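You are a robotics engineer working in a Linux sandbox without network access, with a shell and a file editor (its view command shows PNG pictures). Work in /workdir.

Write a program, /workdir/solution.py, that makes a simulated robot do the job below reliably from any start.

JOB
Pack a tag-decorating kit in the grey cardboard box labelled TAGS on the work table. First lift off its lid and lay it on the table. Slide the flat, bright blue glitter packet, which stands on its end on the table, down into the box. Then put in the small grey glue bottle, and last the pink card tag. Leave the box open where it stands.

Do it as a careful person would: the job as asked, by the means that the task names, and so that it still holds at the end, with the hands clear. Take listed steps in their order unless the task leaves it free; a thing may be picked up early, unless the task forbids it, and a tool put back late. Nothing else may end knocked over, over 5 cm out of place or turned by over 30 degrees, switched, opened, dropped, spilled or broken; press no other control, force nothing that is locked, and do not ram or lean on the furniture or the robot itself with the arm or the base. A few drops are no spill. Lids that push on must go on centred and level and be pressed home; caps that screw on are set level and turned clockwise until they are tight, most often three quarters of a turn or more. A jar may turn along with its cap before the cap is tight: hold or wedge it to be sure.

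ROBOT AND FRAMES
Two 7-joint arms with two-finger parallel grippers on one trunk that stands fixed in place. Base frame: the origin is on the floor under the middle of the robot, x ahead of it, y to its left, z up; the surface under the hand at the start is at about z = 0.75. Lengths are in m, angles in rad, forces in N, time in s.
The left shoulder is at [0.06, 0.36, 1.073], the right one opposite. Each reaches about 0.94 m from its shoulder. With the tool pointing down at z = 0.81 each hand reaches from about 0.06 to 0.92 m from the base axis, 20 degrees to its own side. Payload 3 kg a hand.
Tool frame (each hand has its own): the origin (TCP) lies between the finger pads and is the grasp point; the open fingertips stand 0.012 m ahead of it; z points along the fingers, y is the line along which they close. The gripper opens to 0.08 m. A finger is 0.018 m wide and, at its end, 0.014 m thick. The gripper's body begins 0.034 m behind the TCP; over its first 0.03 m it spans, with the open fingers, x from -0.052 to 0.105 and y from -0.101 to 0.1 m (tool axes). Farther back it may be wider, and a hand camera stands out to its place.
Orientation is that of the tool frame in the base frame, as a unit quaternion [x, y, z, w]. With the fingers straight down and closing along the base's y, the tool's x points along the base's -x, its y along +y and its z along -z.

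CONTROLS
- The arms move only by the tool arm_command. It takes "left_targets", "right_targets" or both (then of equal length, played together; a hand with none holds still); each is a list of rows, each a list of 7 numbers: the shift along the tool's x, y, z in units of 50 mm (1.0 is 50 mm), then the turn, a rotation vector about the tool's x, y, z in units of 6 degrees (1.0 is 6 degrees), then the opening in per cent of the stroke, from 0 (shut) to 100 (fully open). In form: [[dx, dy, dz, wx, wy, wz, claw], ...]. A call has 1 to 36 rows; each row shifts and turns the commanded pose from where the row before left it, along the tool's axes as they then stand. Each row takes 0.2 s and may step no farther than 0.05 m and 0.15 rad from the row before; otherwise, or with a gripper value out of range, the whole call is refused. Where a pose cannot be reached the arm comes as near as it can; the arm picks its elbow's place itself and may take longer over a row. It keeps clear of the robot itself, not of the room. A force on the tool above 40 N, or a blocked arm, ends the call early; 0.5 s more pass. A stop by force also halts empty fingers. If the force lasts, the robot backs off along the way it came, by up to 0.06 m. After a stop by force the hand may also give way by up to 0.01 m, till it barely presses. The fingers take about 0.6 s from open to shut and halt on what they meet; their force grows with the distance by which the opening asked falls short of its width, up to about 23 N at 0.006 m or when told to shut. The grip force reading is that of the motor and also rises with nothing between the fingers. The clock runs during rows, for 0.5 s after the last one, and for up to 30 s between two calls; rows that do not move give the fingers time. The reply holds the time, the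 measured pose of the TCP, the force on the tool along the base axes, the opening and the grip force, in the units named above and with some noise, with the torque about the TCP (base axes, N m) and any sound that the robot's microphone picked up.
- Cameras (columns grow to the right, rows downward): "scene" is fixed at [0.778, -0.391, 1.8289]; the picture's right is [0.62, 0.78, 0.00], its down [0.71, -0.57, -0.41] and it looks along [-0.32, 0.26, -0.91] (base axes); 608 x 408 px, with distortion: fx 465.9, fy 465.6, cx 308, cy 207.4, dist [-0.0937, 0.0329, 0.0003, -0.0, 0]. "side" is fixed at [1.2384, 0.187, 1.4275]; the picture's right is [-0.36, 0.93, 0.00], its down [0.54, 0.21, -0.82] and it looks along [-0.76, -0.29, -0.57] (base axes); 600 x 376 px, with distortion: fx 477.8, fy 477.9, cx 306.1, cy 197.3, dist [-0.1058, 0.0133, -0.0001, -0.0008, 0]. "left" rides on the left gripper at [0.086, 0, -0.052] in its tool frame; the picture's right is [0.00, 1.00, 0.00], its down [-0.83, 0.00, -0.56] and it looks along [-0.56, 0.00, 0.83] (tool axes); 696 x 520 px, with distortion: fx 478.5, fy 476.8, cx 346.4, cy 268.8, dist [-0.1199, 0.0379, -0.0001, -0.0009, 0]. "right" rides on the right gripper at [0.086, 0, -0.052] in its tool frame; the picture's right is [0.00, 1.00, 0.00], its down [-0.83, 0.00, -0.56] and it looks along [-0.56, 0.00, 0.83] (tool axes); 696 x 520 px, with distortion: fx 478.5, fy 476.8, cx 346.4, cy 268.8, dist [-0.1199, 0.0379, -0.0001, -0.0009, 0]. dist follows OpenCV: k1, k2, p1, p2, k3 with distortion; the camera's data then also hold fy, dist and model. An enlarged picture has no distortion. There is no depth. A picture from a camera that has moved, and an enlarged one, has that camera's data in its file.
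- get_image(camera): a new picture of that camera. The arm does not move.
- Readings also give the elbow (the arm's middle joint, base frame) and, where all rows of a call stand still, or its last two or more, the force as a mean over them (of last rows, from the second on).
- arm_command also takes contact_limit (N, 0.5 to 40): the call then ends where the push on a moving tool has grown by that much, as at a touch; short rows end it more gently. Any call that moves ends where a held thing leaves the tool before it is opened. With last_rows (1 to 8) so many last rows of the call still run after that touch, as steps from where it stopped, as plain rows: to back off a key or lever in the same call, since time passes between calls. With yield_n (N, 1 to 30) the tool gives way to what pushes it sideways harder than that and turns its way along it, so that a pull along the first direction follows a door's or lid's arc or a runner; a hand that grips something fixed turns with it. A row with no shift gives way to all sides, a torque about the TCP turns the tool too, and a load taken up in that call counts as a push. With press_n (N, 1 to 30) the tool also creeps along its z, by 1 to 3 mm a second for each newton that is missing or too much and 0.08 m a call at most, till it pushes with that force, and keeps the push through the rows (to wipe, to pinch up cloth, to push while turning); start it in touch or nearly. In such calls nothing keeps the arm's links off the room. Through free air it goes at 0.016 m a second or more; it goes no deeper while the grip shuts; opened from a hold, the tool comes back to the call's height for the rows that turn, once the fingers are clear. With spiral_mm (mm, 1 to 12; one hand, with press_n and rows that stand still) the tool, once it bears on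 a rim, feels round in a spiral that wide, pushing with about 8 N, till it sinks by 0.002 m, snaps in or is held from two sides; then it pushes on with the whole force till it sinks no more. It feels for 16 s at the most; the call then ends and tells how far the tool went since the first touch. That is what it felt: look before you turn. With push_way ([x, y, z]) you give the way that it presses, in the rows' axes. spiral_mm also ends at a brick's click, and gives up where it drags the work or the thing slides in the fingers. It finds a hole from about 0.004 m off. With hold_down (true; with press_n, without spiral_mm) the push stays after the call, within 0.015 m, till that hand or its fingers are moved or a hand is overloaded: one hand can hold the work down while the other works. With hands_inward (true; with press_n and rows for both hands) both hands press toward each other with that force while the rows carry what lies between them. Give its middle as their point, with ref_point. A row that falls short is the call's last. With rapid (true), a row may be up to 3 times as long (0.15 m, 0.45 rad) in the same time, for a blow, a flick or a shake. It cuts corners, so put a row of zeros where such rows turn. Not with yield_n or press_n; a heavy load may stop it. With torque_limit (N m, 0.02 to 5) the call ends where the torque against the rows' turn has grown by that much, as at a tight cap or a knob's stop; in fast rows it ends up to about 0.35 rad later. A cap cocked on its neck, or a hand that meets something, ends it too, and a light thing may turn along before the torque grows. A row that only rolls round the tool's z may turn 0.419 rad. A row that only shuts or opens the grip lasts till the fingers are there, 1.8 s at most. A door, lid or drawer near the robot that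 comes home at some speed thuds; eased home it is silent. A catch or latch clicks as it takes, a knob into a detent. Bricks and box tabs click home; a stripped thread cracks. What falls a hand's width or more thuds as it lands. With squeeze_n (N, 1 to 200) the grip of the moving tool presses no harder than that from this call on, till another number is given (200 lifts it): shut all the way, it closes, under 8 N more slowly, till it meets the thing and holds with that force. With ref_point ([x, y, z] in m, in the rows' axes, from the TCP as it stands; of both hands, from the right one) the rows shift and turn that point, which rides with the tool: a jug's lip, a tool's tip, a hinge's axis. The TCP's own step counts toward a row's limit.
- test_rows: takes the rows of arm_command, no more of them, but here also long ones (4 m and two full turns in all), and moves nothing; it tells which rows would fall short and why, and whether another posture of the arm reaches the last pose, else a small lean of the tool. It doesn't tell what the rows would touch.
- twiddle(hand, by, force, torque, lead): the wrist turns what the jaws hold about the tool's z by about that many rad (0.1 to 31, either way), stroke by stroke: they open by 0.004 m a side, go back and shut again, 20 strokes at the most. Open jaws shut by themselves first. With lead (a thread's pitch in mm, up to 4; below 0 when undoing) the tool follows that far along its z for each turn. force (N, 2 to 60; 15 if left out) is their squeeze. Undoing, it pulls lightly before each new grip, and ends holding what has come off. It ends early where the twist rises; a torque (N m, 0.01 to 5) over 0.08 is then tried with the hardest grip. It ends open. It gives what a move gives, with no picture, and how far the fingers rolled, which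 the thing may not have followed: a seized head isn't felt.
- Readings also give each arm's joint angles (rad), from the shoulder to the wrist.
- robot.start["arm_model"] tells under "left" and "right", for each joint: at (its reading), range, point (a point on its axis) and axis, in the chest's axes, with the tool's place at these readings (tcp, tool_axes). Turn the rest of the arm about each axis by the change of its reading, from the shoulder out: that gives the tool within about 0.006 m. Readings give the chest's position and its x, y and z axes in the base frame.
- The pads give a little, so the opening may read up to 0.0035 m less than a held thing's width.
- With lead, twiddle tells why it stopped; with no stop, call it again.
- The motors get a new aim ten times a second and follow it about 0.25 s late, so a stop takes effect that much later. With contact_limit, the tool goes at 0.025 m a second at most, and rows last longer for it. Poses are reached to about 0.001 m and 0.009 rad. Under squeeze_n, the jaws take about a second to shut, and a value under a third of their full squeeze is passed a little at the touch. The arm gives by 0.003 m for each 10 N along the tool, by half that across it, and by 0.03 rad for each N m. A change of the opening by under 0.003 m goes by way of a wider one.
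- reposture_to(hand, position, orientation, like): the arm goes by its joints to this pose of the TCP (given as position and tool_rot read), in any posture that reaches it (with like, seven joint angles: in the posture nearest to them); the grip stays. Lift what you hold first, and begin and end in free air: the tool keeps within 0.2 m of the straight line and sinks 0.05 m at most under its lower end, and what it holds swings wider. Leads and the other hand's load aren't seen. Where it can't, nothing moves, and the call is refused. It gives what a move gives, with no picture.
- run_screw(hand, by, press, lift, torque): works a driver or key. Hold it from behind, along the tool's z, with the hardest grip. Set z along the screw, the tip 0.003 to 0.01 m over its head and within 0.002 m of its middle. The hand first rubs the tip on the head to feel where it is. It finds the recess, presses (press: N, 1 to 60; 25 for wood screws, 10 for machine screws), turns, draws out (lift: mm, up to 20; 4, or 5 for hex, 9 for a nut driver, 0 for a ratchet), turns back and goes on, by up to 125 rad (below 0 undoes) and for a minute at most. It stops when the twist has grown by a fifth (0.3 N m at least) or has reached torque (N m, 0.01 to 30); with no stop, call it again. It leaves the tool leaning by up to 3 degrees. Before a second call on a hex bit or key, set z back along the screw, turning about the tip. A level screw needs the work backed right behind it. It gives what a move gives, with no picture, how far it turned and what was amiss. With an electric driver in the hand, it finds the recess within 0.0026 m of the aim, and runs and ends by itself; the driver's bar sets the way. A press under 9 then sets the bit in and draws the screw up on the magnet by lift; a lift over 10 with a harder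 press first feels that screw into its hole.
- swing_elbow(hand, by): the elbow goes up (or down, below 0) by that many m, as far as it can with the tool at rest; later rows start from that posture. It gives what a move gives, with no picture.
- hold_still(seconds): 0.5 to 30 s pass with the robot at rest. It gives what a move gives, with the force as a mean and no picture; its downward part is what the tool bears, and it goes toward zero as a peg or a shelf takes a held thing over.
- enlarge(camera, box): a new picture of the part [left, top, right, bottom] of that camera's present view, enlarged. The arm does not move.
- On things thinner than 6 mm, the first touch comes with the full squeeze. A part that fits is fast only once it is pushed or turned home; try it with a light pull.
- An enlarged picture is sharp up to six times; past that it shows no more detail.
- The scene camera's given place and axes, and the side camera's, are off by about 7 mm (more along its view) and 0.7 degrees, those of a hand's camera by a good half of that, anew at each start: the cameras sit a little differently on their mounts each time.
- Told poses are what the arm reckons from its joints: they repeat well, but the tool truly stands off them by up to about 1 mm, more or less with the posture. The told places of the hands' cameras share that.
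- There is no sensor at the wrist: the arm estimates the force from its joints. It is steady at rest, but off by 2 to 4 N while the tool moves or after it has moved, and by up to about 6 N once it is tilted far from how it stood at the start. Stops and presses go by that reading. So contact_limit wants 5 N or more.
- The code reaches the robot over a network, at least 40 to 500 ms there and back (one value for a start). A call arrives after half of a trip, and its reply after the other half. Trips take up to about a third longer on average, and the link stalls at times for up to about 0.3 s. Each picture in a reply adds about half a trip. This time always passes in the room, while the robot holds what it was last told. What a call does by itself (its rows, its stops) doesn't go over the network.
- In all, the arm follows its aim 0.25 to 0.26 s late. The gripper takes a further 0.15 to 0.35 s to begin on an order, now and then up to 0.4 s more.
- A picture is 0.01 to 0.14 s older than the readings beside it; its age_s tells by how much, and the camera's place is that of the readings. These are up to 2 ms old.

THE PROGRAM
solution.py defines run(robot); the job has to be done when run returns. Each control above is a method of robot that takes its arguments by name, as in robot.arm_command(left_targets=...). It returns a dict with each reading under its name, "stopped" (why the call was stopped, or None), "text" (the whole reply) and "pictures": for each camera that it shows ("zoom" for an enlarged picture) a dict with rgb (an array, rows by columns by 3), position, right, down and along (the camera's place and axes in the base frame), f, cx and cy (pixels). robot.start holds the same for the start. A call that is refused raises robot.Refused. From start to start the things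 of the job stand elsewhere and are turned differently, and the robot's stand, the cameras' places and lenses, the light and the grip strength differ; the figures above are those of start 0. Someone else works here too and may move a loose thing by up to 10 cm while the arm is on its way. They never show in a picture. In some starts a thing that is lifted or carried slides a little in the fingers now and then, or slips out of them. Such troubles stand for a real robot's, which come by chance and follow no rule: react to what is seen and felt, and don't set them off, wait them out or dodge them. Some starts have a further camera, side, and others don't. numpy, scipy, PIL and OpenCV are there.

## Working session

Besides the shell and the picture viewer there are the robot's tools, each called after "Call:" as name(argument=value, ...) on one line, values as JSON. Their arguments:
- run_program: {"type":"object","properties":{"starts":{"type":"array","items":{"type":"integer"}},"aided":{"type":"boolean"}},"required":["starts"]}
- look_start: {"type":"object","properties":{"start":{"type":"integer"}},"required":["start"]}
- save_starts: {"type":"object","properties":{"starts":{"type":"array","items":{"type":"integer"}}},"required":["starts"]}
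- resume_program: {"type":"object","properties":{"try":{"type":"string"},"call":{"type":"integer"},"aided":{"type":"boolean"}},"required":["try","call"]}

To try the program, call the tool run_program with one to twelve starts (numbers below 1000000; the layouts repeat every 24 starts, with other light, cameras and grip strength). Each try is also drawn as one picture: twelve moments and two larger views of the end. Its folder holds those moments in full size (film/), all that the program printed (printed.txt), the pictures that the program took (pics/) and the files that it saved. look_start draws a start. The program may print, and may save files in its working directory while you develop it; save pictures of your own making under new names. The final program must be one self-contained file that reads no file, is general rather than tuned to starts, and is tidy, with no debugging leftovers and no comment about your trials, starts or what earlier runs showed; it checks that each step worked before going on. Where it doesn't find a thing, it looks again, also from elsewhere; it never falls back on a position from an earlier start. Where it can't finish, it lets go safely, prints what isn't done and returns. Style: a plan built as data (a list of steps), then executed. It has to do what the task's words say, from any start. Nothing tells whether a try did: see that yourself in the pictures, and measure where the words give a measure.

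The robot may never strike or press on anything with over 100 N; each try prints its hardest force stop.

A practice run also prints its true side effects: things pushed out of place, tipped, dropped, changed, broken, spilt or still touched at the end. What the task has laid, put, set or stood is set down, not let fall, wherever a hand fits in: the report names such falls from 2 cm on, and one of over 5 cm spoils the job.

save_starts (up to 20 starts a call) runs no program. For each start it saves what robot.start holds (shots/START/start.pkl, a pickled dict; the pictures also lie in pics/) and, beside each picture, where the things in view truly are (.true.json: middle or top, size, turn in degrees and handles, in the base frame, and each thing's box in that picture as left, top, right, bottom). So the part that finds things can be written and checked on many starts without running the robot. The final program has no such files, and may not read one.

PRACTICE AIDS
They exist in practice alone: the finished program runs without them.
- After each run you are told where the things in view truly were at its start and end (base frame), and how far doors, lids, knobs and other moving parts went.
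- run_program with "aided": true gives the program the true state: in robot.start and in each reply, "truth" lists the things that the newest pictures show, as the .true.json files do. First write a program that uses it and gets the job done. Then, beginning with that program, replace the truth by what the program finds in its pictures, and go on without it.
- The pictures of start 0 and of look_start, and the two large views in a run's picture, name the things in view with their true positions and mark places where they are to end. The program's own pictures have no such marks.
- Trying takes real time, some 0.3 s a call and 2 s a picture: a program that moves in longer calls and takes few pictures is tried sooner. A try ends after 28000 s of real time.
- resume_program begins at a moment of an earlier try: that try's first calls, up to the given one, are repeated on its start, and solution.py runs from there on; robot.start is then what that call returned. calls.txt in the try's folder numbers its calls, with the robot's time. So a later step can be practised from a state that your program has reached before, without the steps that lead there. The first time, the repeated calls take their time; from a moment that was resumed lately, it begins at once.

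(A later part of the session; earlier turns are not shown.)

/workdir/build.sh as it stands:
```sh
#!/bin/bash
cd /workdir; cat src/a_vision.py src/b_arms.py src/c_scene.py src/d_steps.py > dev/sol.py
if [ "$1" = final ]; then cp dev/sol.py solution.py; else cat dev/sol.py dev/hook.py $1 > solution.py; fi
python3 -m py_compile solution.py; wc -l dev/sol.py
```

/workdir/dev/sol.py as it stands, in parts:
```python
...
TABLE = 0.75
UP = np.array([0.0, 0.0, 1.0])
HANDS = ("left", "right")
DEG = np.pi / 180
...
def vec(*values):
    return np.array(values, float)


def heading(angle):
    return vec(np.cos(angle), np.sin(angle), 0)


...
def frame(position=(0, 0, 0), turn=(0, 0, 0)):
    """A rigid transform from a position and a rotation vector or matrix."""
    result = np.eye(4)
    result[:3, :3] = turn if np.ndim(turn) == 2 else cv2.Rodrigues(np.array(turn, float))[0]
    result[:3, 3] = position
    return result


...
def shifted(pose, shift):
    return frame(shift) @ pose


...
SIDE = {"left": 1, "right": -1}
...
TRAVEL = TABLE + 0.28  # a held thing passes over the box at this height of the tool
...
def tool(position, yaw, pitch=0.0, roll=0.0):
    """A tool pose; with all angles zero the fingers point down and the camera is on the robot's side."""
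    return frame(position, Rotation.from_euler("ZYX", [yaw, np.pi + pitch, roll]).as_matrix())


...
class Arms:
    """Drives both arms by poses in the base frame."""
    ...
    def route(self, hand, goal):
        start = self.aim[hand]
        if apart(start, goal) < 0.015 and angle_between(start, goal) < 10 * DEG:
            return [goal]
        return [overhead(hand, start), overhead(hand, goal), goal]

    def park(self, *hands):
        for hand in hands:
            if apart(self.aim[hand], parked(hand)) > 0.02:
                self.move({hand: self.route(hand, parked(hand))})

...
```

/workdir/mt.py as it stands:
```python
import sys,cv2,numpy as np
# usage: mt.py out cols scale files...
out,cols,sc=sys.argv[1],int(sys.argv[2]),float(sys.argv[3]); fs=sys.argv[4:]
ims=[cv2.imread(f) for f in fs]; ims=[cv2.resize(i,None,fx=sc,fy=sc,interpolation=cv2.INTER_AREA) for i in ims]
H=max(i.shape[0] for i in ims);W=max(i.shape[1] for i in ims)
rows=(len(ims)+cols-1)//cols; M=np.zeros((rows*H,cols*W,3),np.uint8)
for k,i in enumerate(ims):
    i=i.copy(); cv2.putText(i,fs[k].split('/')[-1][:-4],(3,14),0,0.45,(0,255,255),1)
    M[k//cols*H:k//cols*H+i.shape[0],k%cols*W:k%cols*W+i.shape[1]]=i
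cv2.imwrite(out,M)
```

```bash
cd /workdir; cat runs/017_start48/printed.txt; for s in 49 59 63; do echo == $s; grep -n -B12 -A22 -m1 'TROUBLE' runs/016_start$s/log.txt | cut -c1-230 | sed 's/  */ /g'; done
```

```text
0.357 right 1 60 J06 B30 B35 J32 J33 J17 J99 B39 B39 B39 B39 B39 B39 B39 A48 A69 A71 X09 X54 
0.357 right 1 50 B11 J23 J22 J23 J20 J10 J89 B20 B20 B20 B20 B20 B20 B20 A30 A53 A56 X09 X54 
0.357 right 1 40 J90 B14 J22 J23 J10 B06 J78  .   .   .   .   .   .   .  A06 A33 A37 X09 X54 
0.357 right -1 60 J06 J23 J31 J32 J02 J08 J14 B27 B27 B27 B27 B27 B26 B26 A48 A69 A71 X09 X54 
0.357 right -1 50 J99 J16 J21 J23 J20 J09 J16 B09 B09 B09 B09 B09 B09 B09 A30 A53 A56 X09 X54 
0.357 right -1 40 J90 J06 J15 J17 J10 B12 J17  .   .   .   .   .   .   .  A06 A33 A37 X09 X54 
0.457 right 1 60 B47 J25 J23 B34 J07  .   .   .   .   .   .   .   .   .   .   .  X17 X59 X99 
0.457 right 1 50 B05 J06 J03 B23 J61  .   .   .   .   .   .   .   .   .   .   .  X17 X59 X99 
0.457 right 1 40  .   .  J11 J29  .   .   .   .   .   .   .   .   .   .   .   .  X17 X59 X99 
0.457 right -1 60  .   .  J16 B32 J04 J57  .   .   .   .   .   .   .   .   .   .  J18 J59 J99 
0.457 right -1 50  .   .  J97 B11 J61  .   .   .   .   .   .   .   .   .   .   .  J18 J59 J99 
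0.457 right -1 40  .   .  J14 J29  .   .   .   .   .   .   .   .   .   .   .   .  J18 J59 J99 
y [-0.5  -0.45 -0.4  -0.35 -0.3  -0.25 -0.2  -0.15 -0.1  -0.05 -0.    0.05  0.1   0.15  0.2   0.25  0.3   0.35  0.4 ]
== 49
176-[ 311.7 c143] r [377.3 144.9 752.9] [96. -0.1 60.9] err [-0.5 1. 4.3] 1.0 F [-3.6 0.9 8.9] op 0.0057 {'squeeze_n': 4} 
177-[ 312.9 c144] r [379.1 143. 754.4] [96.1 -0.1 59.9] err [ 0.7 -1. -4.1] 0.2 F [-1.9 1.8 0.8] op 0.0061 
178-[ 315.2 c145] r [379.5 144.1 774.1] [96.2 -0.2 59.6] err [0.4 0.1 0.6] 0.4 F [-1. 1. 3.3] op 0.0034 
179-[ 317.8 c146] r [380.6 143.8 798.9] [96.3 -0.2 59.9] err [ 0.2 -0.4 0.4] 0.3 F [-2.7 2.1 1.9] op 0.0008 
180-[ 320.2 c147] r [382.1 144.7 838.3] [96.3 -0.2 59.8] err [-0.3 0.3 -0.2] 0.4 F [-2.2 1.7 0.6] op 0.0008 
181-[ 321.2 c148] r [382. 144.6 838.2] [96.3 -0.2 59.8] err [-0.3 0.1 -0.3] 0.3 F [-2. 1.8 0.5] op 0.0008 {'squeeze_n': 200} 
182-[ 325.2 c149] r [ 474.7 154.7 1029.5] [96.3 0.2 0.1] err [-0. 0.5 -0.5] 0.3 F [1. 3.6 1.7] op 0.0008 
183-[ 325.2 c149] < pinch cpu 0.1
184-[ 325.2 c149] > show_tag
185-[ 325.2 c150] SOUND 001], [0.0002, 1.0, 0.0007], [0.0001, -0.0007, 1.0]] heard: thud stopped in row 13 (right hand): the held thing left the tool; the commanded pose is now the mea
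186-[ 328.2 c150] r [ 535.5 -62.8 1037.3] [38.8 -0.1 0.1] err [-42.8 149. -2.7] 38.8 F [ 2.1 -0.7 1.1] op 0.0 stopped in row 13 (right hand): the held thing left the tool; the commanded pose is now the measured one
187-[ 328.2 c150] ! Trouble in show_tag stopped in row 13 (right hand): the held thing left the tool; the commanded pose is now the measured one
188:[ 328.2 c150] TROUBLE stopped in row 13 (right hand): the held thing left the tool; the commanded pose is now the measured one
189-[ 328.2 c150] > set_down
190-[ 332.9 c152] r [562. 19.8 919. ] [ 60.6 -0.4 -50.3] err [-1. 1.6 -1. ] 0.8 F [ 2.8 3.8 -0.6] op 0.0 
191-[ 336.2 c153] r [563.2 18.9 855.8] [ 60.3 -0.1 -50.2] err [0.2 0.7 0.6] 0.3 F [ 3.1 2.7 -0.8] op 0.0 {'contact_limit': 12} 
192-[ 338.8 c154] r [563.2 18.8 811.4] [ 60.3 -0.1 -50.2] err [0.1 0.5 0.6] 0.2 F [ 2.5 1.6 -0.9] op 0.0 {'contact_limit': 5} 
193-[ 340.2 c155] r [563.2 18.7 811.4] [ 60.3 -0.1 -50.2] err [0.1 0.4 0.6] 0.2 F [ 2.2 1.8 -0.7] op 0.0213 
194-[ 342.6 c156] r [609.6 -8.8 856. ] [ 60.2 -0.1 -50.1] err [-0. -0.5 0.1] 0.1 F [ 4.7 2.8 -1. ] op 0.0213 
195-[ 342.6 c156] < set_down cpu 0.2
196-[ 345.2 c157] r [ 609.8 -8.6 1029.8] [ 60.3 -0.1 -50.2] err [ 0.2 -0.1 -0.2] 0.2 F [ 3.9 2.4 -0.9] op 0.0213 
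197-[ 350.4 c158] r [ 619.1 -200.3 1019.2] [16.2 33.8 -0. ] err [ 0.3 -0.1 0.1] 0.3 F [ 3.2 1.5 -1.1] op 0.0798 
198-[ 350.4 c159] follow box True m0.99 s1.00 [ 578.2 -212.1 820. ] x93.9 up1 moved 0.3 TRUE [ 579. -214. 820.] 94.0 tilt 0
199-[ 350.4 c159] inside card tag False 0 TRUE [497. -72. 750.] 162.0 tilt 180 TRUE [ 579. -214. 820.] 94.0 tilt 0
200-[ 354.1 c160] r [ 548.7 -171.6 1019.1] [96.5 34.2 -0.2] err [0.2 0.3 0. ] 0.3 F [ 1.3 0.3 -1.1] op 0.0798 
201-[ 354.1 c161] follow box True m0.99 s1.00 [ 578.6 -212.4 820. ] x93.9 up1 moved 0.5 TRUE [ 579. -214. 820.] 94.0 tilt 0
202-[ 354.1 c161] inside card tag False 0 TRUE [497. -72. 750.] 162.0 tilt 180 TRUE [ 579. -214. 820.] 94.0 tilt 0
203-[ 359.8 c162] r [ 621.4 -249.1 1019.1] [-64.4 34. -0.1] err [-0.2 -0.3 0. ] 0.2 F [3.4 2.6 2. ] op 0.0798 
204-[ 359.8 c163] follow box True m0.99 s1.00 [ 578.5 -212.2 820. ] x93.9 up1 moved 0.2 TRUE [ 579. -214. 820.] 94.0 tilt 0
205-[ 359.8 c163] inside card tag False 0 TRUE [497. -72. 750.] 162.0 tilt 180 TRUE [ 579. -214. 820.] 94.0 tilt 0
206-[ 364.5 c164] r [525.5 34.4 976.8] [40.4 20.3 -0.1] err [ 0. -0.2 0.6] 0.4 F [ 1.8 1.1 -0.7] op 0.0798 
207-[ 364.5 c165] follow card tag True m1.00 s1.00 [495.5 -72.6 750.4] x162.3 up-0 moved 119.7 TRUE [497. -72. 750.] 162.0 tilt 180
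208-[ 364.5 c165] > slide_to_edge
209-[ 364.5 c165] > pinch_place
210-[ 364.5 c166] < pinch_place ('right', 0.05) cpu 0.0
== 59
96-[ 145.0 c77] follow box True m0.97 s0.81 [ 500.2 -313.2 820. ] x41.8 up1 moved 0.1 TRUE [ 501. -313. 820.] 42.0 tilt 0
97-[ 146.9 c78] r [ 526.4 -308.8 1024.8] [131.8 1.9 -0. ] err [ 0.3 -0.4 -0. ] 0.3 F [ 2.3 1.2 -2.5] op 0.0397 
98-[ 147.9 c79] r [ 525.1 -308.7 1024.6] [132.3 2.3 0.3] err [-0.4 -0.4 0. ] 0.5 F [ 3.4 3.4 -1.1] op 0.0397 
99-[ 149.9 c80] r [ 525.5 -308.7 999.4] [132.3 2.3 0.3] err [ 0.1 -0.3 128.8] 0.4 F [ 1.2 3.4 -1. ] op 0.0397 {'contact_limit': 6} stopped in row 2 (right hand): the force on the tool changed by as much as was asked; the
100-[ 151.3 c81] r [ 525. -307.8 1024.4] [132.3 2.3 0.3] err [-0.5 0.9 -0.2] 0.0 F [ 2.2 2.2 -1.8] op 0.0397 
101-[ 152.4 c82] r [ 525.2 -308.9 1025. ] [131.8 2.7 -0.1] err [-0.6 -0.3 0.4] 0.3 F [ 1.9 3.1 -1.6] op 0.0397 
102-[ 152.4 c83] load glitter packet True m0.75 s0.54 in hand [-16.2 1.2 61.9] lean [1.7 0. ] world [ 515.4 -299.8 962.4] TRUE [ 517. -300. 970.] -48.0 tilt 3
103-[ 152.4 c83] follow box True m0.97 s0.81 [ 500.2 -313.3 820. ] x41.8 up1 moved 0.1 TRUE [ 501. -313. 820.] 42.0 tilt 0
104-[ 154.2 c84] r [ 526.1 -309.1 1022.8] [131.8 2. 0. ] err [-0.7 -0.2 0.3] 0.6 F [-0.2 2.4 -2.9] op 0.0397 
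105-[ 156.1 c85] r [ 526.4 -309.1 999.2] [131.8 1.9 -0.1] err [ -0.3 -0.2 130.6] 0.4 F [ 0.1 2.2 -1.5] op 0.0397 {'contact_limit': 6} stopped in row 2 (right hand): the force on the tool changed by as much as was asked; th
106-[ 157.6 c86] r [ 526.6 -308.8 1023. ] [131.8 1.9 -0.1] err [0.2 0.3 0.2] 0.0 F [-0.1 0.3 -3.3] op 0.0397 
107-[ 157.6 c86] ! Trouble in stow the glitter packet catches on the way in
108:[ 157.6 c86] TROUBLE the glitter packet catches on the way in
109-[ 157.6 c86] > set_down
110-[ 165.5 c88] r [ 636.5 -432.8 919.4] [-29.2 2.2 -0.3] err [ 0.6 1.2 -0.6] 0.7 F [-0.2 1.6 -3.8] op 0.0397 
111-[ 166.8 c89] r [ 635.5 -433.3 907.5] [-29.7 2. 0.1] err [-0.4 0.7 -0.3] 0.3 F [ 1. 2.6 -1.3] op 0.0397 {'contact_limit': 12} 
112-[ 166.8 c90] load glitter packet True m1.00 s0.51 in hand [-15. -0.2 59. ] lean [1.2 0.3] world [ 646.6 -439.9 848. ] TRUE [ 647. -440. 853.] 150.0 tilt 2
113-[ 168.5 c91] r [ 637.6 -432.1 879.6] [-29.7 1.1 -0.3] err [ 0.6 1.1 -0.2] 0.4 F [0.6 2.8 0. ] op 0.0397 
114-[ 170.2 c92] r [ 637.6 -431.7 861. ] [-29.7 1.1 -0.3] err [ 0.5 1.2 -0. ] 0.3 F [-0.3 2.7 -1.4] op 0.0397 {'contact_limit': 5} stopped in row 2 (right hand): the force on the tool changed by as much as was asked; the c
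115-[ 171.7 c93] r [ 637.6 -431.7 861.1] [-29.7 1.1 -0.3] err [0. 0. 0.1] 0.0 F [-0.4 2.2 -1.3] op 0.0595 
116-[ 174.1 c94] r [ 638.8 -432.3 931.3] [-29.7 1.1 -0.3] err [0.2 0.4 0.3] 0.0 F [ 1.1 3.9 -1.5] op 0.0595 
117-[ 174.1 c94] < set_down cpu 0.2
118-[ 177.5 c95] r [ 542.3 -308.3 1020.2] [ 5.9 34.1 -0. ] err [0.1 0.5 1.1] 0.2 F [0.6 0.7 2.3] op 0.0795 
119-[ 177.5 c96] follow box True m0.99 s1.00 [ 500.4 -312.4 820. ] x41.8 up1 moved 0.9 TRUE [ 501. -313. 820.] 42.0 tilt 0
120-[ 177.5 c96] inside glitter packet False 608 TRUE [ 649. -438. 806.] 151.0 tilt 0 TRUE [ 501. -313. 820.] 42.0 tilt 0
121-[ 181.2 c97] r [ 484.4 -251.5 1019.5] [89. 33.8 -0.3] err [-0.2 0.1 0.4] 0.3 F [-1. 3.9 0.6] op 0.0795 
122-[ 181.2 c98] follow box True m1.00 s1.00 [ 500.3 -313.1 820. ] x41.8 up1 moved 0.6 TRUE [ 501. -313. 820.] 42.0 tilt 0
123-[ 181.2 c98] inside glitter packet False 0 TRUE [ 649. -438. 806.] 151.0 tilt 0 TRUE [ 501. -313. 820.] 42.0 tilt 0
124-[ 187.0 c99] r [ 526.8 -373. 1019.3] [-76.6 34.1 0.2] err [-0.1 -0.3 0.2] 0.2 F [2.9 1.6 0.1] op 0.0795 
125-[ 187.0 c100] follow box True m0.99 s1.00 [ 500.6 -312.3 820. ] x41.8 up1 moved 0.8 TRUE [ 501. -313. 820.] 42.0 tilt 0
126-[ 187.0 c100] inside glitter packet False 1477 TRUE [ 649. -438. 806.] 151.0 tilt 0 TRUE [ 501. -313. 820.] 42.0 tilt 0
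127-[ 187.0 c100] > fetch
128-[ 191.4 c102] r [ 648.5 -440.1 920.4] [-30. -0. 0.1] err [-0.5 -0.1 0.4] 0.1 F [-0.7 2.1 -0.4] op 0.0696 
129-[ 193.1 c103] r [ 648.8 -440. 896.6] [-30. 0.1 0.1] err [-0.2 -0. -0.4] 0.2 F [-0.2 1.5 0.1] op 0.0696 {'contact_limit': 12} 
130-[ 193.1 c104] follow glitter packet True m1.00 s1.00 [ 648.6 -437.7 805.5] x150.9 up1 moved 2.3 TRUE [ 649. -438. 806.] 151.0 tilt 0
== 63
92-[ 152.7 c74] > fetch
93-[ 156.6 c76] r [521. -36. 920.2] [17.8 -0. -0.1] err [-0.3 0.4 0.2] 0.3 F [-0.2 -1.5 0.9] op 0.0457 
94-[ 159.1 c77] r [520.8 -36.6 879.1] [17.7 -0. -0.1] err [-0.5 -0.2 0.1] 0.2 F [ 0.1 -1.1 0.6] op 0.0457 {'contact_limit': 12} 
95-[ 159.1 c78] follow glue bottle True m1.00 s1.00 [521.1 -36.5 792.5] x-1.1 up1 moved 0.2 TRUE [521. -36. 792.] 110.0 tilt 0
96-[ 160.5 c79] r [520.9 -36.7 879.2] [13.7 -0. -0.1] err [-0.5 -0.3 0.3] 0.2 F [-0.4 -0.5 -0.1] op 0.0457 
97-[ 163.0 c80] r [521.3 -36.4 837. ] [13.7 -0. -0.1] err [0. 0.1 0. ] 0.2 F [-0.7 -1.6 0.8] op 0.0457 {'contact_limit': 8} 
98-[ 164.6 c81] r [521.3 -36.5 837. ] [13.7 -0. -0.1] err [ 0. -0. 0.] 0.2 F [-0.8 -1.6 1.1] op 0.0145 
99-[ 166.2 c82] r [521.8 -36.6 867. ] [13.7 -0. -0.1] err [ 0.5 -0.1 0. ] 0.1 F [-1.8 -1.2 0.6] op 0.0 
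100-[ 166.2 c82] < fetch right cpu 0.4
101-[ 166.2 c82] > stow
102-[ 167.0 c83] r [521.9 -36.5 868.6] [13.7 -0. -0.2] err [ -35.2 333.3 -123.4] 7.1 F [-1.1 -1.1 1.8] op 0.0 stopped in row 1 (right hand): the held thing left the tool; the commanded pose is now the measured one
103-[ 167.0 c83] ! Trouble in stow stopped in row 1 (right hand): the held thing left the tool; the commanded pose is now the measured one
104:[ 167.0 c83] TROUBLE stopped in row 1 (right hand): the held thing left the tool; the commanded pose is now the measured one
105-[ 169.8 c84] r [ 521.4 -36.3 1028. ] [13.7 0.1 -0.2] err [-0.5 0.2 -2. ] 0.1 F [-0.9 -0.9 -0.3] op 0.0 
106-[ 172.6 c85] r [ 578.3 -336.9 1019.8] [ 2.3 34. 0.2] err [0.7 0.3 0.7] 0.2 F [-2.2 -2. 0.6] op 0.0796 
107-[ 172.6 c86] follow box True m0.95 s1.00 [ 535.5 -339.1 820. ] x96.6 up1 moved 0.0 TRUE [ 535. -339. 820.] 97.0 tilt 0
108-[ 172.6 c86] inside glue bottle False 0 TRUE [522. -37. 792.] 113.0 tilt 0 TRUE [ 535. -339. 820.] 97.0 tilt 0
109-[ 176.1 c87] r [ 516. -299.7 1019.4] [82.4 34.2 0. ] err [-0.3 0.5 0.3] 0.3 F [-1.2 -0.9 2. ] op 0.0796 
110-[ 176.1 c88] follow box True m0.99 s1.00 [ 535.9 -339.2 820. ] x96.5 up1 moved 0.5 TRUE [ 535. -339. 820.] 97.0 tilt 0
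111-[ 176.1 c88] inside glue bottle False 0 TRUE [522. -37. 792.] 113.0 tilt 0 TRUE [ 535. -339. 820.] 97.0 tilt 0
112-[ 181.6 c89] r [ 569.9 -377.7 1019.2] [-77.1 34.1 0.1] err [-0.2 -0.2 0.1] 0.3 F [-2.1 -2.6 0.8] op 0.0796 
113-[ 181.6 c90] follow box True m0.99 s1.00 [ 535.6 -338.7 820. ] x96.5 up1 moved 0.6 TRUE [ 535. -339. 820.] 97.0 tilt 0
114-[ 181.6 c90] inside glue bottle False 0 TRUE [522. -37. 792.] 113.0 tilt 0 TRUE [ 535. -339. 820.] 97.0 tilt 0
115-[ 185.7 c91] l [ 468.4 98.4 1220.6] [ 0.1 11.7 0.2] err [-1.6 -1.6 0.6] 0.4 F [-0.1 0.1 -0.7] op 0.08 
116-[ 185.7 c91] r [ 470.2 -519.9 1220.6] [ 0.1 11.9 -0. ] err [0.2 0.1 0.6] 0.1 F [-0.2 -1. 1.1] op 0.0796 
117-[ 189.0 c94] l [ 470.8 420.6 1220.2] [ 0.1 11.9 -0. ] err [0.8 0.6 0.2] 0.1 F [-1.5 -0.7 -0.6] op 0.08 
118-[ 189.0 c94] r [ 470.4 -198.9 1221. ] [ 0.1 12.1 -0. ] err [0.4 1.1 1. ] 0.1 F [-0.4 -2.9 0. ] op 0.0796 
119-[ 194.4 c97] l [ 501.6 600.4 1169.8] [-0.3 -0.2 -0.1] err [ 1.6 0.4 -0.2] 0.4 F [-0.6 -2.5 -1.2] op 0.08 
120-[ 197.2 c98] r [520.4 -37.6 986.1] [34.9 20.1 0.1] err [-0.1 0.5 -0.1] 0.1 F [-0.8 -1.5 0.5] op 0.0796 
121-[ 197.2 c99] follow glue bottle True m0.94 s1.00 [522.1 -36.7 792.5] x-24.0 up1 moved 2.7 TRUE [522. -37. 792.] 113.0 tilt 0
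122-[ 197.2 c99] > fetch
123-[ 200.2 c101] r [521.8 -36.3 920.7] [35.9 -0.1 -0.1] err [-0.3 0.4 0.7] 0.2 F [-0.2 -0.3 1.5] op 0.0456 
124-[ 202.7 c102] r [522.4 -37.1 878.9] [35.9 -0.1 -0.1] err [ 0.3 -0.4 -0.1] 0.2 F [-0.4 -0.1 0.3] op 0.0456 {'contact_limit': 12} 
125-[ 202.7 c103] follow glue bottle True m1.00 s1.00 [522.5 -37.5 792.5] x-28.9 up1 moved 0.9 TRUE [522. -37. 792.] 113.0 tilt 0
126-[ 204.1 c104] r [522.6 -37.4 879.2] [31.4 -0. 0.3] err [ 0.3 -0.1 0.1] 0.4 F [-0.3 -1.4 -0.5] op 0.0456 
```

```bash
cd /workdir/runs; grep -h 'load glitter' 016_start*/log.txt | cut -c14-200 | sed 's/  */ /g'; grep -h 'load glue' 016_start59/log.txt | cut -c8-200 | sed 's/  */ /g'; ls 016_start59/*load*; python3 /workdir/mt.py /workdir/pics/a.png 3 0.75 $(ls 016_start59/*load_packet* | sed -n '1p;3p;6p') $(ls 016_start52/*load_packet* | head -1) $(ls 016_start65/*load_packet* | head -1) $(ls 016_start59/*load_bottle* | head -1)
```

```text
load glitter packet True m0.71 s0.54 in hand [-0.8 -0.4 54.3] lean [ 0.3 -0.1] world [564.5 -37.7 956.8] TRUE [565. -38. 962.] 138.0 tilt 0
load glitter packet True m0.72 s0.54 in hand [-0.2 -0. 53.1] lean [ 0.6 -0.4] world [566.4 -38. 963. ] TRUE [566. -38. 967.] 138.0 tilt 0
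load glitter packet True m0.68 s0.52 in hand [ 0.8 0.9 47.2] lean [-0.7 0.1] world [ 577.3 -191.6 962.1] TRUE [ 579. -193. 960.] -177.0 tilt 1
load glitter packet True m1.00 s0.56 in hand [24.8 -0.3 23.2] lean [-45. -0.] world [ 526.7 -482.1 846.7] TRUE [ 528. -482. 846.] 61.0 tilt 0
load glitter packet True m0.79 s0.52 in hand [ 0.4 0.9 49.5] lean [ 0.1 -0.1] world [ 584.4 -232.5 960.8] TRUE [ 584. -230. 962.] 136.0 tilt 0
load glitter packet True m0.85 s0.52 in hand [ 1.2 -0.3 49.6] lean [-0.4 -0. ] world [ 496. -252.1 959.9] TRUE [ 496. -251. 960.] 65.0 tilt 0
load glitter packet True m0.75 s0.52 in hand [-15.9 0.8 61.4] lean [ 1.9 -0. ] world [ 514.8 -299.9 953.3] TRUE [ 516. -300. 961.] -48.0 tilt 0
load glitter packet True m0.77 s0.55 in hand [-17.1 1.2 64.6] lean [ 2.3 -0.1] world [ 515.5 -299.2 958. ] TRUE [ 517. -300. 968.] -48.0 tilt 2
load glitter packet True m0.79 s0.54 in hand [-16.3 1.1 63.5] lean [ 2.4 -0. ] world [ 516.2 -300.3 961.3] TRUE [ 518. -301. 971.] -48.0 tilt 3
load glitter packet True m0.75 s0.54 in hand [-16.2 1.2 61.9] lean [1.7 0. ] world [ 515.4 -299.8 962.4] TRUE [ 517. -300. 970.] -48.0 tilt 3
load glitter packet True m1.00 s0.51 in hand [-15. -0.2 59. ] lean [1.2 0.3] world [ 646.6 -439.9 848. ] TRUE [ 647. -440. 853.] 150.0 tilt 2
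 load glitter packet True m0.75 s0.52 in hand [ 0.4 0.6 50.1] lean [-0.2 0.1] world [ 515.9 -298.6 959.6] TRUE [ 517. -298. 960.] -48.0 tilt 0
load glitter packet True m0.96 s0.51 in hand [-0.2 -0.5 49.6] lean [-0. -0.1] world [ 692.7 -393.9 960.9] TRUE [ 694. -393. 962.] 22.0 tilt 0
load glitter packet True m0.69 s0.51 in hand [-0.1 -0.4 49.6] lean [ 0.4 -0.3] world [ 534.6 -319.5 961.2] TRUE [ 535. -319. 961.] -173.0 tilt 0
load glitter packet True m0.69 s0.57 in hand [ 1.6 1.7 59.6] lean [-0.1 -0.2] world [ 627.4 -311.1 955. ] TRUE [ 629. -312. 953.] -173.0 tilt 0
load glitter packet True m0.69 s0.58 in hand [ 1.4 1.4 60.8] lean [ 0.3 -0.1] world [ 627.1 -312.3 959. ] TRUE [ 628. -314. 959.] -172.0 tilt 0
load glitter packet True m0.70 s0.52 in hand [ 0.6 0.1 48.9] lean [ 0.2 -0.2] world [424. 37.8 961.6] TRUE [424. 38. 961.] -127.0 tilt 1
load glitter packet True m0.79 s0.52 in hand [ 0.6 0.7 49. ] lean [-0.1 -0.2] world [ 475.8 -116.6 962. ] TRUE [ 477. -117. 962.] -158.0 tilt 0
 c131] load glue bottle False m0.53 s0.64 in hand [-0. -0. 44.5] lean [-0. -0.] world [ 464.8 -321.1 946.7] TRUE [ 464. -320. 947.] 20.0 tilt 0
 c135] load glue bottle True m0.99 s0.63 in hand [ 0.7 -0.2 43.4] lean [-0.3 0.1] world [ 609. -480.1 833.1] TRUE [ 611. -480. 832.] -112.0 tilt 0
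 c156] load glue bottle True m0.88 s0.64 in hand [ 0.9 -0.6 43.4] lean [0.1 0.2] world [ 488. -346.8 948.1] TRUE [ 490. -348. 947.] -130.0 tilt 0
016_start59/dbg_069_load_packet.jpg
016_start59/dbg_071_load_packet.jpg
016_start59/dbg_077_load_packet.jpg
016_start59/dbg_083_load_packet.jpg
016_start59/dbg_090_load_packet.jpg
016_start59/dbg_112_load_packet.jpg
016_start59/dbg_131_load_bottle.jpg
016_start59/dbg_135_load_bottle.jpg
016_start59/dbg_156_load_bottle.jpg
016_start59/dbg_213_load_tag.jpg
```

View /workdir/pics/a.png

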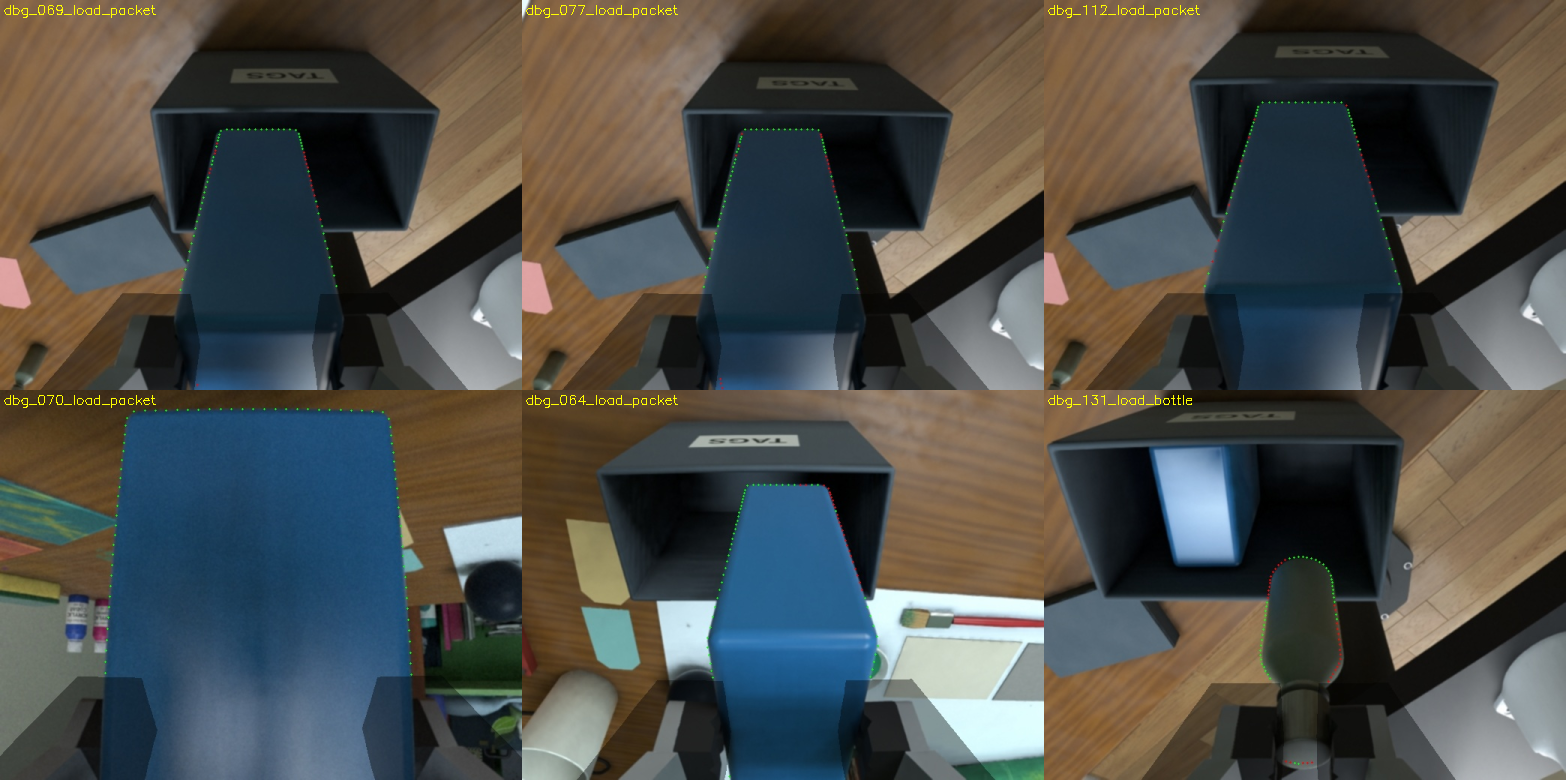

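```bash
cd /workdir; cat > dev/e7.py <<'E'
def run(robot):
    arms = Arms(robot); arms.park(*HANDS); f = open('map.txt', 'w')
    for edge in (0.358,):
      for skew in (-25, 0, 25, 40):
        for flip in (1, -1):
            for roll in (60, 52):
                out = ''; hand = 'right'; axis = skew * DEG
                for y in np.arange(-0.45, 0.41, 0.05):
                    yaw = axis - flip * SIDE[hand] * np.pi / 2
                    end = vec(edge + 0.02, y, TABLE) - 0.05 * heading(axis)
                    grip = tool(end, yaw, 0, -flip * SIDE[hand] * roll * DEG) @ frame((0, 0, 0.003))
                    path = [tool((*(end + 0.1 * heading(axis))[:2], TRAVEL), yaw), shifted(grip, UP * 0.12), grip]
                    rows = arms.rows({hand: arms.route(hand, path[0]) + path[1:]}, 0.2, 0.6)
                    t = robot.test_rows(**{hand + '_targets': rows[hand][:36]})['text']
                    out += ' .  ' if 'fall short' not in t else ('B' if 'body' in t else 'A' if 'other arm' in t else 'J' if 'joint' in t else 'X') + '%02d ' % min(99, float(t.split('short by ')[1].split()[0]) * 1000)
                print('%3d %2d %d' % (skew, flip, roll), out, file=f)
    print('         ', ' '.join('%3d' % round(y * 100) for y in np.arange(-0.45, 0.41, 0.05)), file=f)
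E
./build.sh dev/e7.py
```

```text
1553 dev/sol.py
```

Call:
run_program(starts=[48], aided=true)

```text
start 48: the program ran to its end; ended at 82 s after 290 calls; force stops 0; side effects: none; picture: runs/018_start48/film.png
truly, at the start (base frame, m): grey tag box lid middle [0.552, -0.053, 0.882], turned -132.0 degrees; work table top [0.78, -0.05, 0.75], turned -90.0 degrees; blue glitter pack middle [0.443, -0.561, 0.806], turned 105.0 degrees; small glue bottle middle [0.589, 0.207, 0.792], turned 44.0 degrees; pink card tag middle [0.585, 0.109, 0.75], turned 146.0 degrees; grey tag box middle [0.552, -0.053, 0.82], turned -132.0 degrees
truly, at the end (base frame, m): grey tag box lid middle [0.552, -0.053, 0.882], turned -132.0 degrees; work table top [0.78, -0.05, 0.75], turned -90.0 degrees; blue glitter pack middle [0.443, -0.561, 0.806], turned 105.0 degrees; small glue bottle middle [0.589, 0.207, 0.792], turned 44.0 degrees; pink card tag middle [0.585, 0.109, 0.75], turned 146.0 degrees; blue glued book block middle [0.503, 0.61, 0.786], turned 3.0 degrees; punch lever middle [0.736, -0.65, 0.844], turned to -0.0 degrees (shut 0.0, open 13.0); rust glued book block middle [0.5, 0.61, 0.762], turned 0.0 degrees; rubber stamp middle [0.655, 0.545, 0.789], turned -90.0 degrees; teal painted board middle [0.5, -0.71, 0.751], turned -86.0 degrees; index card middle [0.635, 0.65, 0.75], turned -90.0 degrees
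truly, parts that move: punch lever turns from 0 (shut) to 13 (open) degrees: -0 at the start, -0 to -0 on the way, -0 at the end
```

```bash
cd /workdir; cat runs/018_start48/map.txt; grep -E 'inside' runs/016*/log.txt | sed 's/runs.016_start//; s/.log.txt//' | awk '{print $1,$5,$6,$7,$8,$9}' | sed 's/:\[//' | tr '\n' ';' | sed 's/inside//g; s/TRUE//g; s/glitter //g; s/glue //g; s/card //g'
```

```text
-25  1 60 B18 J21 B19 J09 B62  .   .   .   .   .   .   .  B05 A35 A34 A78 A84 X35 
-25  1 52 J12 B15 B13 J96 B17  .   .   .   .   .   .   .   .  A19 A19 A68 A75 X35 
-25 -1 60 J10 B08 J02 J09  .   .   .   .   .   .   .   .  B06 A35 A34 A81 A87 X35 
-25 -1 52 J04 J08 J02 B10  .   .   .   .   .   .   .   .   .  A19 A19 A71 A78 X35 
  0  1 60 J08 B29 B28 J31 J95 B17  .   .   .   .   .   .   .   .  A44 A50 X11 X56 
  0  1 52 J95 J11 J12 J09 J89  .   .   .   .   .   .   .   .   .  A30 A35 X11 X56 
  0 -1 60 J09 J18 J21 J31 J03 J06  .   .   .   .  J08  .   .   .  A44 A50 X12 X56 
  0 -1 52 J95 J11 J12 J09 B03  .   .   .   .   .  J30  .   .   .  A30 A37 X12 X56 
 25  1 60 J83 J09 B29 J32 J05 B47 J10  .   .   .   .   .   .   .   .   .  X28 X73 
 25  1 52 J70 J95 J09 J09 J92 B34 B89  .   .   .   .   .   .   .   .   .  X28 X73 
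 25 -1 60 J83 J09 J16 J31 J05 B47 J09 J81 J41 J39  .   .   .   .  X12 X14 J29 J77 
 25 -1 52 J71 J95 J09 J09 J92 B35 J81 J21  .  J23 J08  .   .   .  A11 X03 J29 J77 
 40  1 60 J65 J83 J07 J09 J95 J51 J27 J17 J11 J99  .   .   .   .   .   .  X35 X80 
 40  1 52 J55 J70 J93 J95 J89 J39 J12 J99 J90 J40  .   .   .   .   .   .  X35 X80 
 40 -1 60  .  J83 J07 J09 J95 J29 J16 J18 J12 J99 B18 B24 J29 J17 J99 B42 J35 J80 
 40 -1 52  .  J71 J93 J95 J89 J09 J99 J99 J90 J49 B99 J23 J11 J99 B14 B05 J35 J80 
          -45 -40 -35 -30 -25 -20 -15 -10  -5   0   5  10  15  20  25  30  35  40
48 packet True 11411 ;48 bottle True 597 ;48 tag False 2 ;48 tag False 3 ;48 tag False 0 ;48 tag False 2 ;48 tag False 0 ;48 tag False 0 ;48 tag False 0 ;48 tag False 0 ;48 tag False 0 ;48 tag False 0 ;48 tag False 0 ;48 tag False 0 ;48 tag False 1 ;48 tag False 0 ;48 tag False 0 ;49 packet True 17667 ;49 bottle True 948 ;49 tag False 0 ;49 tag False 0 ;49 tag False 0 ;49 tag True 2743 ;52 packet True 13462 ;52 bottle True 629 ;52 tag True 5962 ;57 packet True 13460 ;57 bottle True 770 ;57 tag False 0 ;57 tag False 33 ;57 tag False 1 ;57 tag False 0 ;57 tag False 29 ;57 tag False 0 ;57 tag False 6 ;57 tag False 10 ;57 tag False 0 ;57 tag False 4 ;57 tag False 32 ;57 tag False 1 ;57 tag False 1 ;57 tag False 47 ;57 tag False 1 ;59 packet False 608 ;59 packet False 0 ;59 packet False 1477 ;59 packet True 13376 ;59 bottle False 0 ;59 bottle False 0 ;59 bottle False 0 ;59 bottle True 1247 ;59 tag True 5473 ;61 packet True 21027 ;61 bottle True 815 ;61 tag True 2025 ;63 packet True 17147 ;63 bottle False 0 ;63 bottle False 0 ;63 bottle False 0 ;63 bottle True 1162 ;63 tag False 0 ;63 tag False 1 ;63 tag False 0 ;63 tag False 0 ;63 tag False 2 ;63 tag False 0 ;63 tag False 0 ;63 tag False 0 ;63 tag False 0 ;63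 tag False 0 ;63 tag False 6 ;63 tag False 0 ;63 tag False 0 ;63 tag False 0 ;63 tag False 0 ;65 packet True 16504 ;65 bottle True 1051 ;65 tag True 5410 ;67 packet True 7673 ;67 bottle True 853 ;67 tag False 3 ;67 tag False 5 ;67 tag False 0 ;67 tag False 0 ;67 tag False 3 ;67 tag False 0 ;67 tag False 2 ;67 tag False 0 ;67 tag False 0 ;67 tag False 0 ;67 tag False 0 ;67 tag False 0 ;67 tag False 0 ;67 tag False 0 ;67 tag False 0 ;71 packet True 12506 ;71 bottle True 735 ;71 tag True 5802 ;
```

```bash
cd /workdir; cat > st.py <<'E'
import sys,re,glob,numpy as np
pat=sys.argv[1]; lim=float(sys.argv[2]) if len(sys.argv)>2 else 0.75; elim=float(sys.argv[3]) if len(sys.argv)>3 else 2.5
for f in sorted(glob.glob(f'runs/{pat}*/log.txt')):
    cal=False
    for l in open(f):
        if '] edge ' in l: cal=True
        m=re.match(r'\[ *[\d.]+ c(\d+)\] follow (.*?) (True|False) m([\d.]+) s([\d.]+) \[(.*?)\] x(\S+) up\S+ moved (\S+) ?(?:TRUE \[(.*?)\] (\S+))?',l)
        if not m or not cal: continue
        p=np.array(m[6].split(),float); e=0; a=0
        if m[9]:
            e=np.linalg.norm((p-np.array(m[9].split(),float))[:2]); a=(float(m[7])-float(m[10])+90)%180-90 if 'bottle' not in m[2] else 0
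        if (float(m[4])<lim or e>elim or abs(a)>2) and float(m[5])>0.35: print(f.split('/')[1][4:],'c'+m[1],m[2],m[3],'m',m[4],'s',m[5],'moved',m[8],'err %.1f %.1f'%(e,a))
E
python3 st.py 016 | grep -v start54; grep -h -E '\] edge' runs/016*/log.txt | cut -c14-; grep -h -E 'cpu [2-9]' runs/016*/log.txt | cut -c14-100 | head -5; grep -h -B1 '< clamp' runs/016*/log.txt | grep -v '^--' | cut -c14-130
```

```text
start49 c55 lid True m 0.81 s 1.00 moved 2.6 err 2.5 0.0
start49 c177 card tag True m 1.00 s 1.00 moved 9.3 err 2.6 -0.2
start52 c54 lid False m 0.50 s 1.00 moved 0.0 err 0.5 0.0
start52 c56 lid True m 0.73 s 1.00 moved 0.7 err 1.2 0.2
start52 c121 card tag True m 0.85 s 0.90 moved 2.1 err 2.9 -0.1
start52 c140 card tag True m 1.00 s 1.00 moved 1.5 err 3.0 0.3
start57 c54 lid False m 0.51 s 1.00 moved 0.0 err 0.7 0.0
start59 c47 glitter packet True m 0.99 s 0.37 moved 2.7 err 2.2 -4.7
start59 c47 glue bottle True m 0.98 s 0.52 moved 3.7 err 3.9 0.0
start61 c46 glue bottle True m 0.78 s 1.00 moved 1.2 err 2.5 0.0
start63 c54 lid True m 0.64 s 1.00 moved 0.9 err 1.5 -0.1
start65 c47 card tag True m 0.97 s 0.50 moved 2.5 err 2.7 -0.6
start65 c115 card tag True m 1.00 s 1.00 moved 6.2 err 2.5 0.7
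start65 c126 card tag True m 0.99 s 0.76 moved 0.7 err 2.7 0.2
start67 c48 card tag True m 0.99 s 0.50 moved 2.6 err 3.1 -0.4
edge 0.3600000000000001 0.0 [array([-3.7,  1.4,  4.4, -2.7,  3.1,  0.3]), array([ 0.5, -2.8, -2.3, -7.1, -2. ,  0.4])]
edge 0.40900000000000014 -0.25 [array([ 1.3,  2.1,  0.6,  0.5,  2.7, -0.2]), array([ 0.6, -1.4, -0.7, -5.1,  1.1,  0.8])]
edge 0.41000000000000014 -0.25 [array([ 2. ,  2.9,  2.1, -5.4,  7.2, -0.3]), array([ 1. , -0.8, -4.4, -4.9,  2.4,  1.9])]
edge 0.41000000000000014 -0.25 [array([ 0. , -3. ,  7.6, -1.1, -2.8,  0.6]), array([  2.3,  -0.7,  -5.8, -11.8,  -2.3,  -0.4])]
edge 0.3590000000000001 0.25 [array([-3.3,  3.5,  6. ,  2.1,  4.8,  0.8]), array([ 2.7,  1.8, -1.3, -1.7, -2.6, -1.2])]
edge 0.40900000000000014 0.0 [array([ 3.1, -3.6,  1.8, -5.3,  2.9, -0.9]), array([ 0.7, -1.6, -0.9, -2.1,  1.2,  2.1])]
edge 0.4540000000000002 0.25 [array([-0.3, -3.5, 11.3, -6.4,  8.6,  1.6]), array([ 1.4,  3.5,  1.7, -7.7, -2.3, -1.9])]
edge 0.3610000000000001 0.0 [array([ 7.6,  2.6,  7.7, -0.9, -3. ,  2.6]), array([ 1.5,  0.7, -2.9, -1. , -0.2, -0.9])]
edge 0.40900000000000014 -0.25 [array([-3.4, -1.8,  3.1, -0.7,  1.8, -0.2]), array([-2.1, -1.6, -4.6, -7.6,  3.1,  1.4])]
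edge 0.3590000000000001 0.0 [array([ 0.4, -0.7,  0.4, -4.5, -0.9,  0.2]), array([ 0.8, -2.6,  0.4,  0.2,  3. , -0.7])]
edge 0.40900000000000014 0.0 [array([-2.2, -1.2,  5.2, -1.5,  4.2,  0.2]), array([ 3.2, -1.5,  0.4, -4.9, -2.6, -1.4])]
< straddle_lid (array([552., -54., 882.,  48.,  80.,  18.,  18.]), array([480., 280., 7
< straddle_lid (array([ 570. , -247. ,  882. ,  136. ,   45.5,   18. ,   18. ]), array(
< straddle_lid (array([ 477. , -243. ,  882. ,   65. ,   45.5,   18. ,   18. ]), array(
< straddle_lid (array([ 685., -375.,  882.,  112.,   80.,   48.,   18.]), array([554., 
< straddle_lid (array([ 536., -340.,  882.,   97.,   80.,   18.,   18.]), array([561., 
  r [ 491.2 -122.   889.7] [ 47.8 -18.   -0.5] err [-0.9 -1.7 -0.9] 0.5 F [-5.9 -5.2 -1. ] op 0.0439  
< clamp_lid 0.003 cpu 0.0
  r [ 585.4 -304.9  891.4] [ 93.3 -18.   -0.1] err [ 1.  -2.5  0.8] 0.3 F [-0.7 -4.6  0.4] op 0.0441  
< clamp_lid 0.003 cpu 0.0
  r [ 611.1 -287.4  891.3] [136.3 -17.8   0.1] err [ 1.5 -2.9  0.7] 0.3 F [ 5.9 -4.9  2.3] op 0.0441  
< clamp_lid 0.003 cpu 0.0
  r [ 453.7 -293.9  890.8] [ 65.3 -18.1   0.1] err [-0.4 -1.4  0.2] 0.2 F [-3.2 -6.6  0.7] op 0.044  
< clamp_lid 0.003 cpu 0.0
  r [ 539.1 -357.   891.8] [131.6 -17.8   0.3] err [ 2.2 -2.4  1.2] 0.4 F [ 5.2 -4.5 -3.6] op 0.044  
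< clamp_lid 0.003 cpu 0.0
  r [ 718.9 -462.2  891.2] [111.8 -17.7   0.4] err [ 0.7 -3.9  0.6] 0.4 F [ 3.2 -7.  -1.3] op 0.0441  
< clamp_lid 0.003 cpu 0.0
  r [ 547.7 -431.7  891.5] [ 96.7 -17.8   0.1] err [ 0.7 -2.6  0.9] 0.3 F [ 0.6 -8.2 -1.1] op 0.044  
< clamp_lid 0.003 cpu 0.0
  r [ 642.2 -425.   890.8] [ 96.9 -17.8   0.2] err [ 0.2 -3.6  0.2] 0.3 F [-0.7 -6.4  1.1] op 0.044  
< clamp_lid 0.003 cpu 0.0
  r [514.6 -31.1 891.6] [143.  -17.6   0. ] err [ 3.1 -3.   1. ] 0.4 F [ 8.4 -4.1  0. ] op 0.0439  
< clamp_lid 0.004 cpu 0.0
  r [ 521.6 -221.4  890.9] [112.4 -17.7   0. ] err [ 1.9 -3.   0.3] 0.3 F [ 3.6 -9.2 -0.4] op 0.044  
< clamp_lid 0.004 cpu 0.0
```

```bash
cd /workdir/runs; python3 /workdir/mt.py /workdir/pics/a.png 3 0.75 016_start52/dbg_054* 016_start57/dbg_054* 016_start63/dbg_054*; grep -h -E 'follow (shut|lid)' 016_start{52,57,61,63}/log.txt | cut -c9-130
```

```text
c9] follow shut box True m0.83 s0.97 [ 571.3 -247.   820. ] x46.5 up1 moved 2.9 TRUE [ 570. -245.  882.] -133.0 tilt 0
c21] follow shut box True m0.85 s1.00 [ 566.8 -246.4  820. ] x47.0 up1 moved 4.6 TRUE [ 570. -245.  882.] -133.0 tilt 0
c23] follow shut box True m0.82 s1.00 [ 570.1 -247.2  820. ] x46.3 up1 moved 3.5 TRUE [ 570. -245.  882.] -133.0 tilt 0
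c25] follow shut box True m0.82 s1.00 [ 570.7 -248.4  820. ] x47.1 up1 moved 1.4 TRUE [ 570. -245.  882.] -133.0 tilt 0
c36] follow shut box True m0.81 s0.79 [ 569.9 -246.6  820. ] x46.6 up1 moved 0.5 TRUE [ 570. -245.  882.] -133.0 tilt 0
c39] follow shut box True m0.78 s0.64 [ 569.9 -246.8  820. ] x46.5 up1 moved 0.2 TRUE [ 570. -245.  882.] -133.0 tilt 0
c54] follow lid False m0.50 s1.00 [531.4 317.7 761. ] x180.0 up1 moved 0.0 TRUE [531. 318. 761.] 180.0 tilt 0
c56] follow lid True m0.73 s1.00 [532.  317.4 761. ] x-179.8 up1 moved 0.7 TRUE [531. 318. 761.] 180.0 tilt 0
c9] follow shut box True m0.99 s0.95 [ 475.9 -245.3  820. ] x155.1 up1 moved 1.7 TRUE [ 477. -242.  882.] 155.0 tilt 0
c21] follow shut box True m1.00 s1.00 [ 474.9 -240.5  820. ] x154.9 up1 moved 4.9 TRUE [ 477. -242.  882.] 155.0 tilt 0
c23] follow shut box True m0.99 s1.00 [ 475.6 -244.6  820. ] x155.2 up1 moved 4.2 TRUE [ 477. -242.  882.] 155.0 tilt 0
c25] follow shut box True m0.99 s1.00 [ 479.3 -244.3  820. ] x154.8 up1 moved 3.8 TRUE [ 477. -242.  882.] 155.0 tilt 0
c37] follow shut box True m0.81 s0.79 [ 477.3 -242.7  820. ] x155.3 up1 moved 0.5 TRUE [ 477. -242.  882.] 155.0 tilt 0
c40] follow shut box True m0.77 s0.63 [ 476.9 -242.8  820. ] x155.3 up1 moved 0.3 TRUE [ 477. -242.  882.] 155.0 tilt 0
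c54] follow lid False m0.51 s1.00 [538.1 202.3 761. ] x150.0 up1 moved 0.0 TRUE [538. 203. 761.] 150.0 tilt 0
c56] follow lid True m0.78 s1.00 [538.9 201.9 761. ] x150.1 up1 moved 0.9 TRUE [538. 203. 761.] 150.0 tilt 0
c9] follow shut box True m1.00 s0.99 [ 678.6 -375.7  820. ] x111.7 up1 moved 2.7 TRUE [ 685. -374.  882.] 112.0 tilt 0
c21] follow shut box True m0.91 s1.00 [ 682.9 -369.1  820. ] x111.9 up1 moved 7.9 TRUE [ 685. -374.  882.] 112.0 tilt 0
c23] follow shut box True m0.97 s1.00 [ 677.9 -375.6  820. ] x111.8 up1 moved 8.2 TRUE [ 685. -374.  882.] 112.0 tilt 0
c25] follow shut box True m0.99 s1.00 [ 684.2 -381.4  820. ] x111.8 up1 moved 8.6 TRUE [ 685. -374.  882.] 112.0 tilt 0
c36] follow shut box True m0.92 s0.72 [ 684.8 -375.5  820. ] x111.8 up1 moved 0.8 TRUE [ 685. -374.  882.] 112.0 tilt 0
c39] follow shut box True m0.93 s0.55 [ 685.  -375.4  820. ] x111.8 up1 moved 0.3 TRUE [ 685. -374.  882.] 112.0 tilt 0
c53] follow lid True m0.99 s1.00 [555.7 -79.  761. ] x90.3 up1 moved 2.0 TRUE [557. -78. 761.] 90.0 tilt 0
c9] follow shut box True m1.00 s0.91 [ 534.7 -341.2  820. ] x96.4 up1 moved 2.0 TRUE [ 535. -339.  882.] 97.0 tilt 0
c21] follow shut box True m0.99 s1.00 [ 534.5 -338.4  820. ] x96.5 up1 moved 2.8 TRUE [ 535. -339.  882.] 97.0 tilt 0
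c23] follow shut box True m1.00 s1.00 [ 534.9 -341.   820. ] x96.4 up1 moved 2.7 TRUE [ 535. -339.  882.] 97.0 tilt 0
c25] follow shut box True m0.99 s1.00 [ 537.4 -339.9  820. ] x96.5 up1 moved 2.8 TRUE [ 535. -339.  882.] 97.0 tilt 0
c36] follow shut box True m0.85 s0.83 [ 536.7 -340.4  820. ] x96.2 up1 moved 1.6 TRUE [ 535. -339.  882.] 97.0 tilt 0
c39] follow shut box True m0.98 s0.50 [ 536.4 -340.4  820. ] x96.8 up1 moved 0.3 TRUE [ 535. -339.  882.] 97.0 tilt 0
c54] follow lid True m0.64 s1.00 [560.1 260.  761. ] x89.9 up1 moved 0.9 TRUE [559. 261. 761.] 90.0 tilt 0
```

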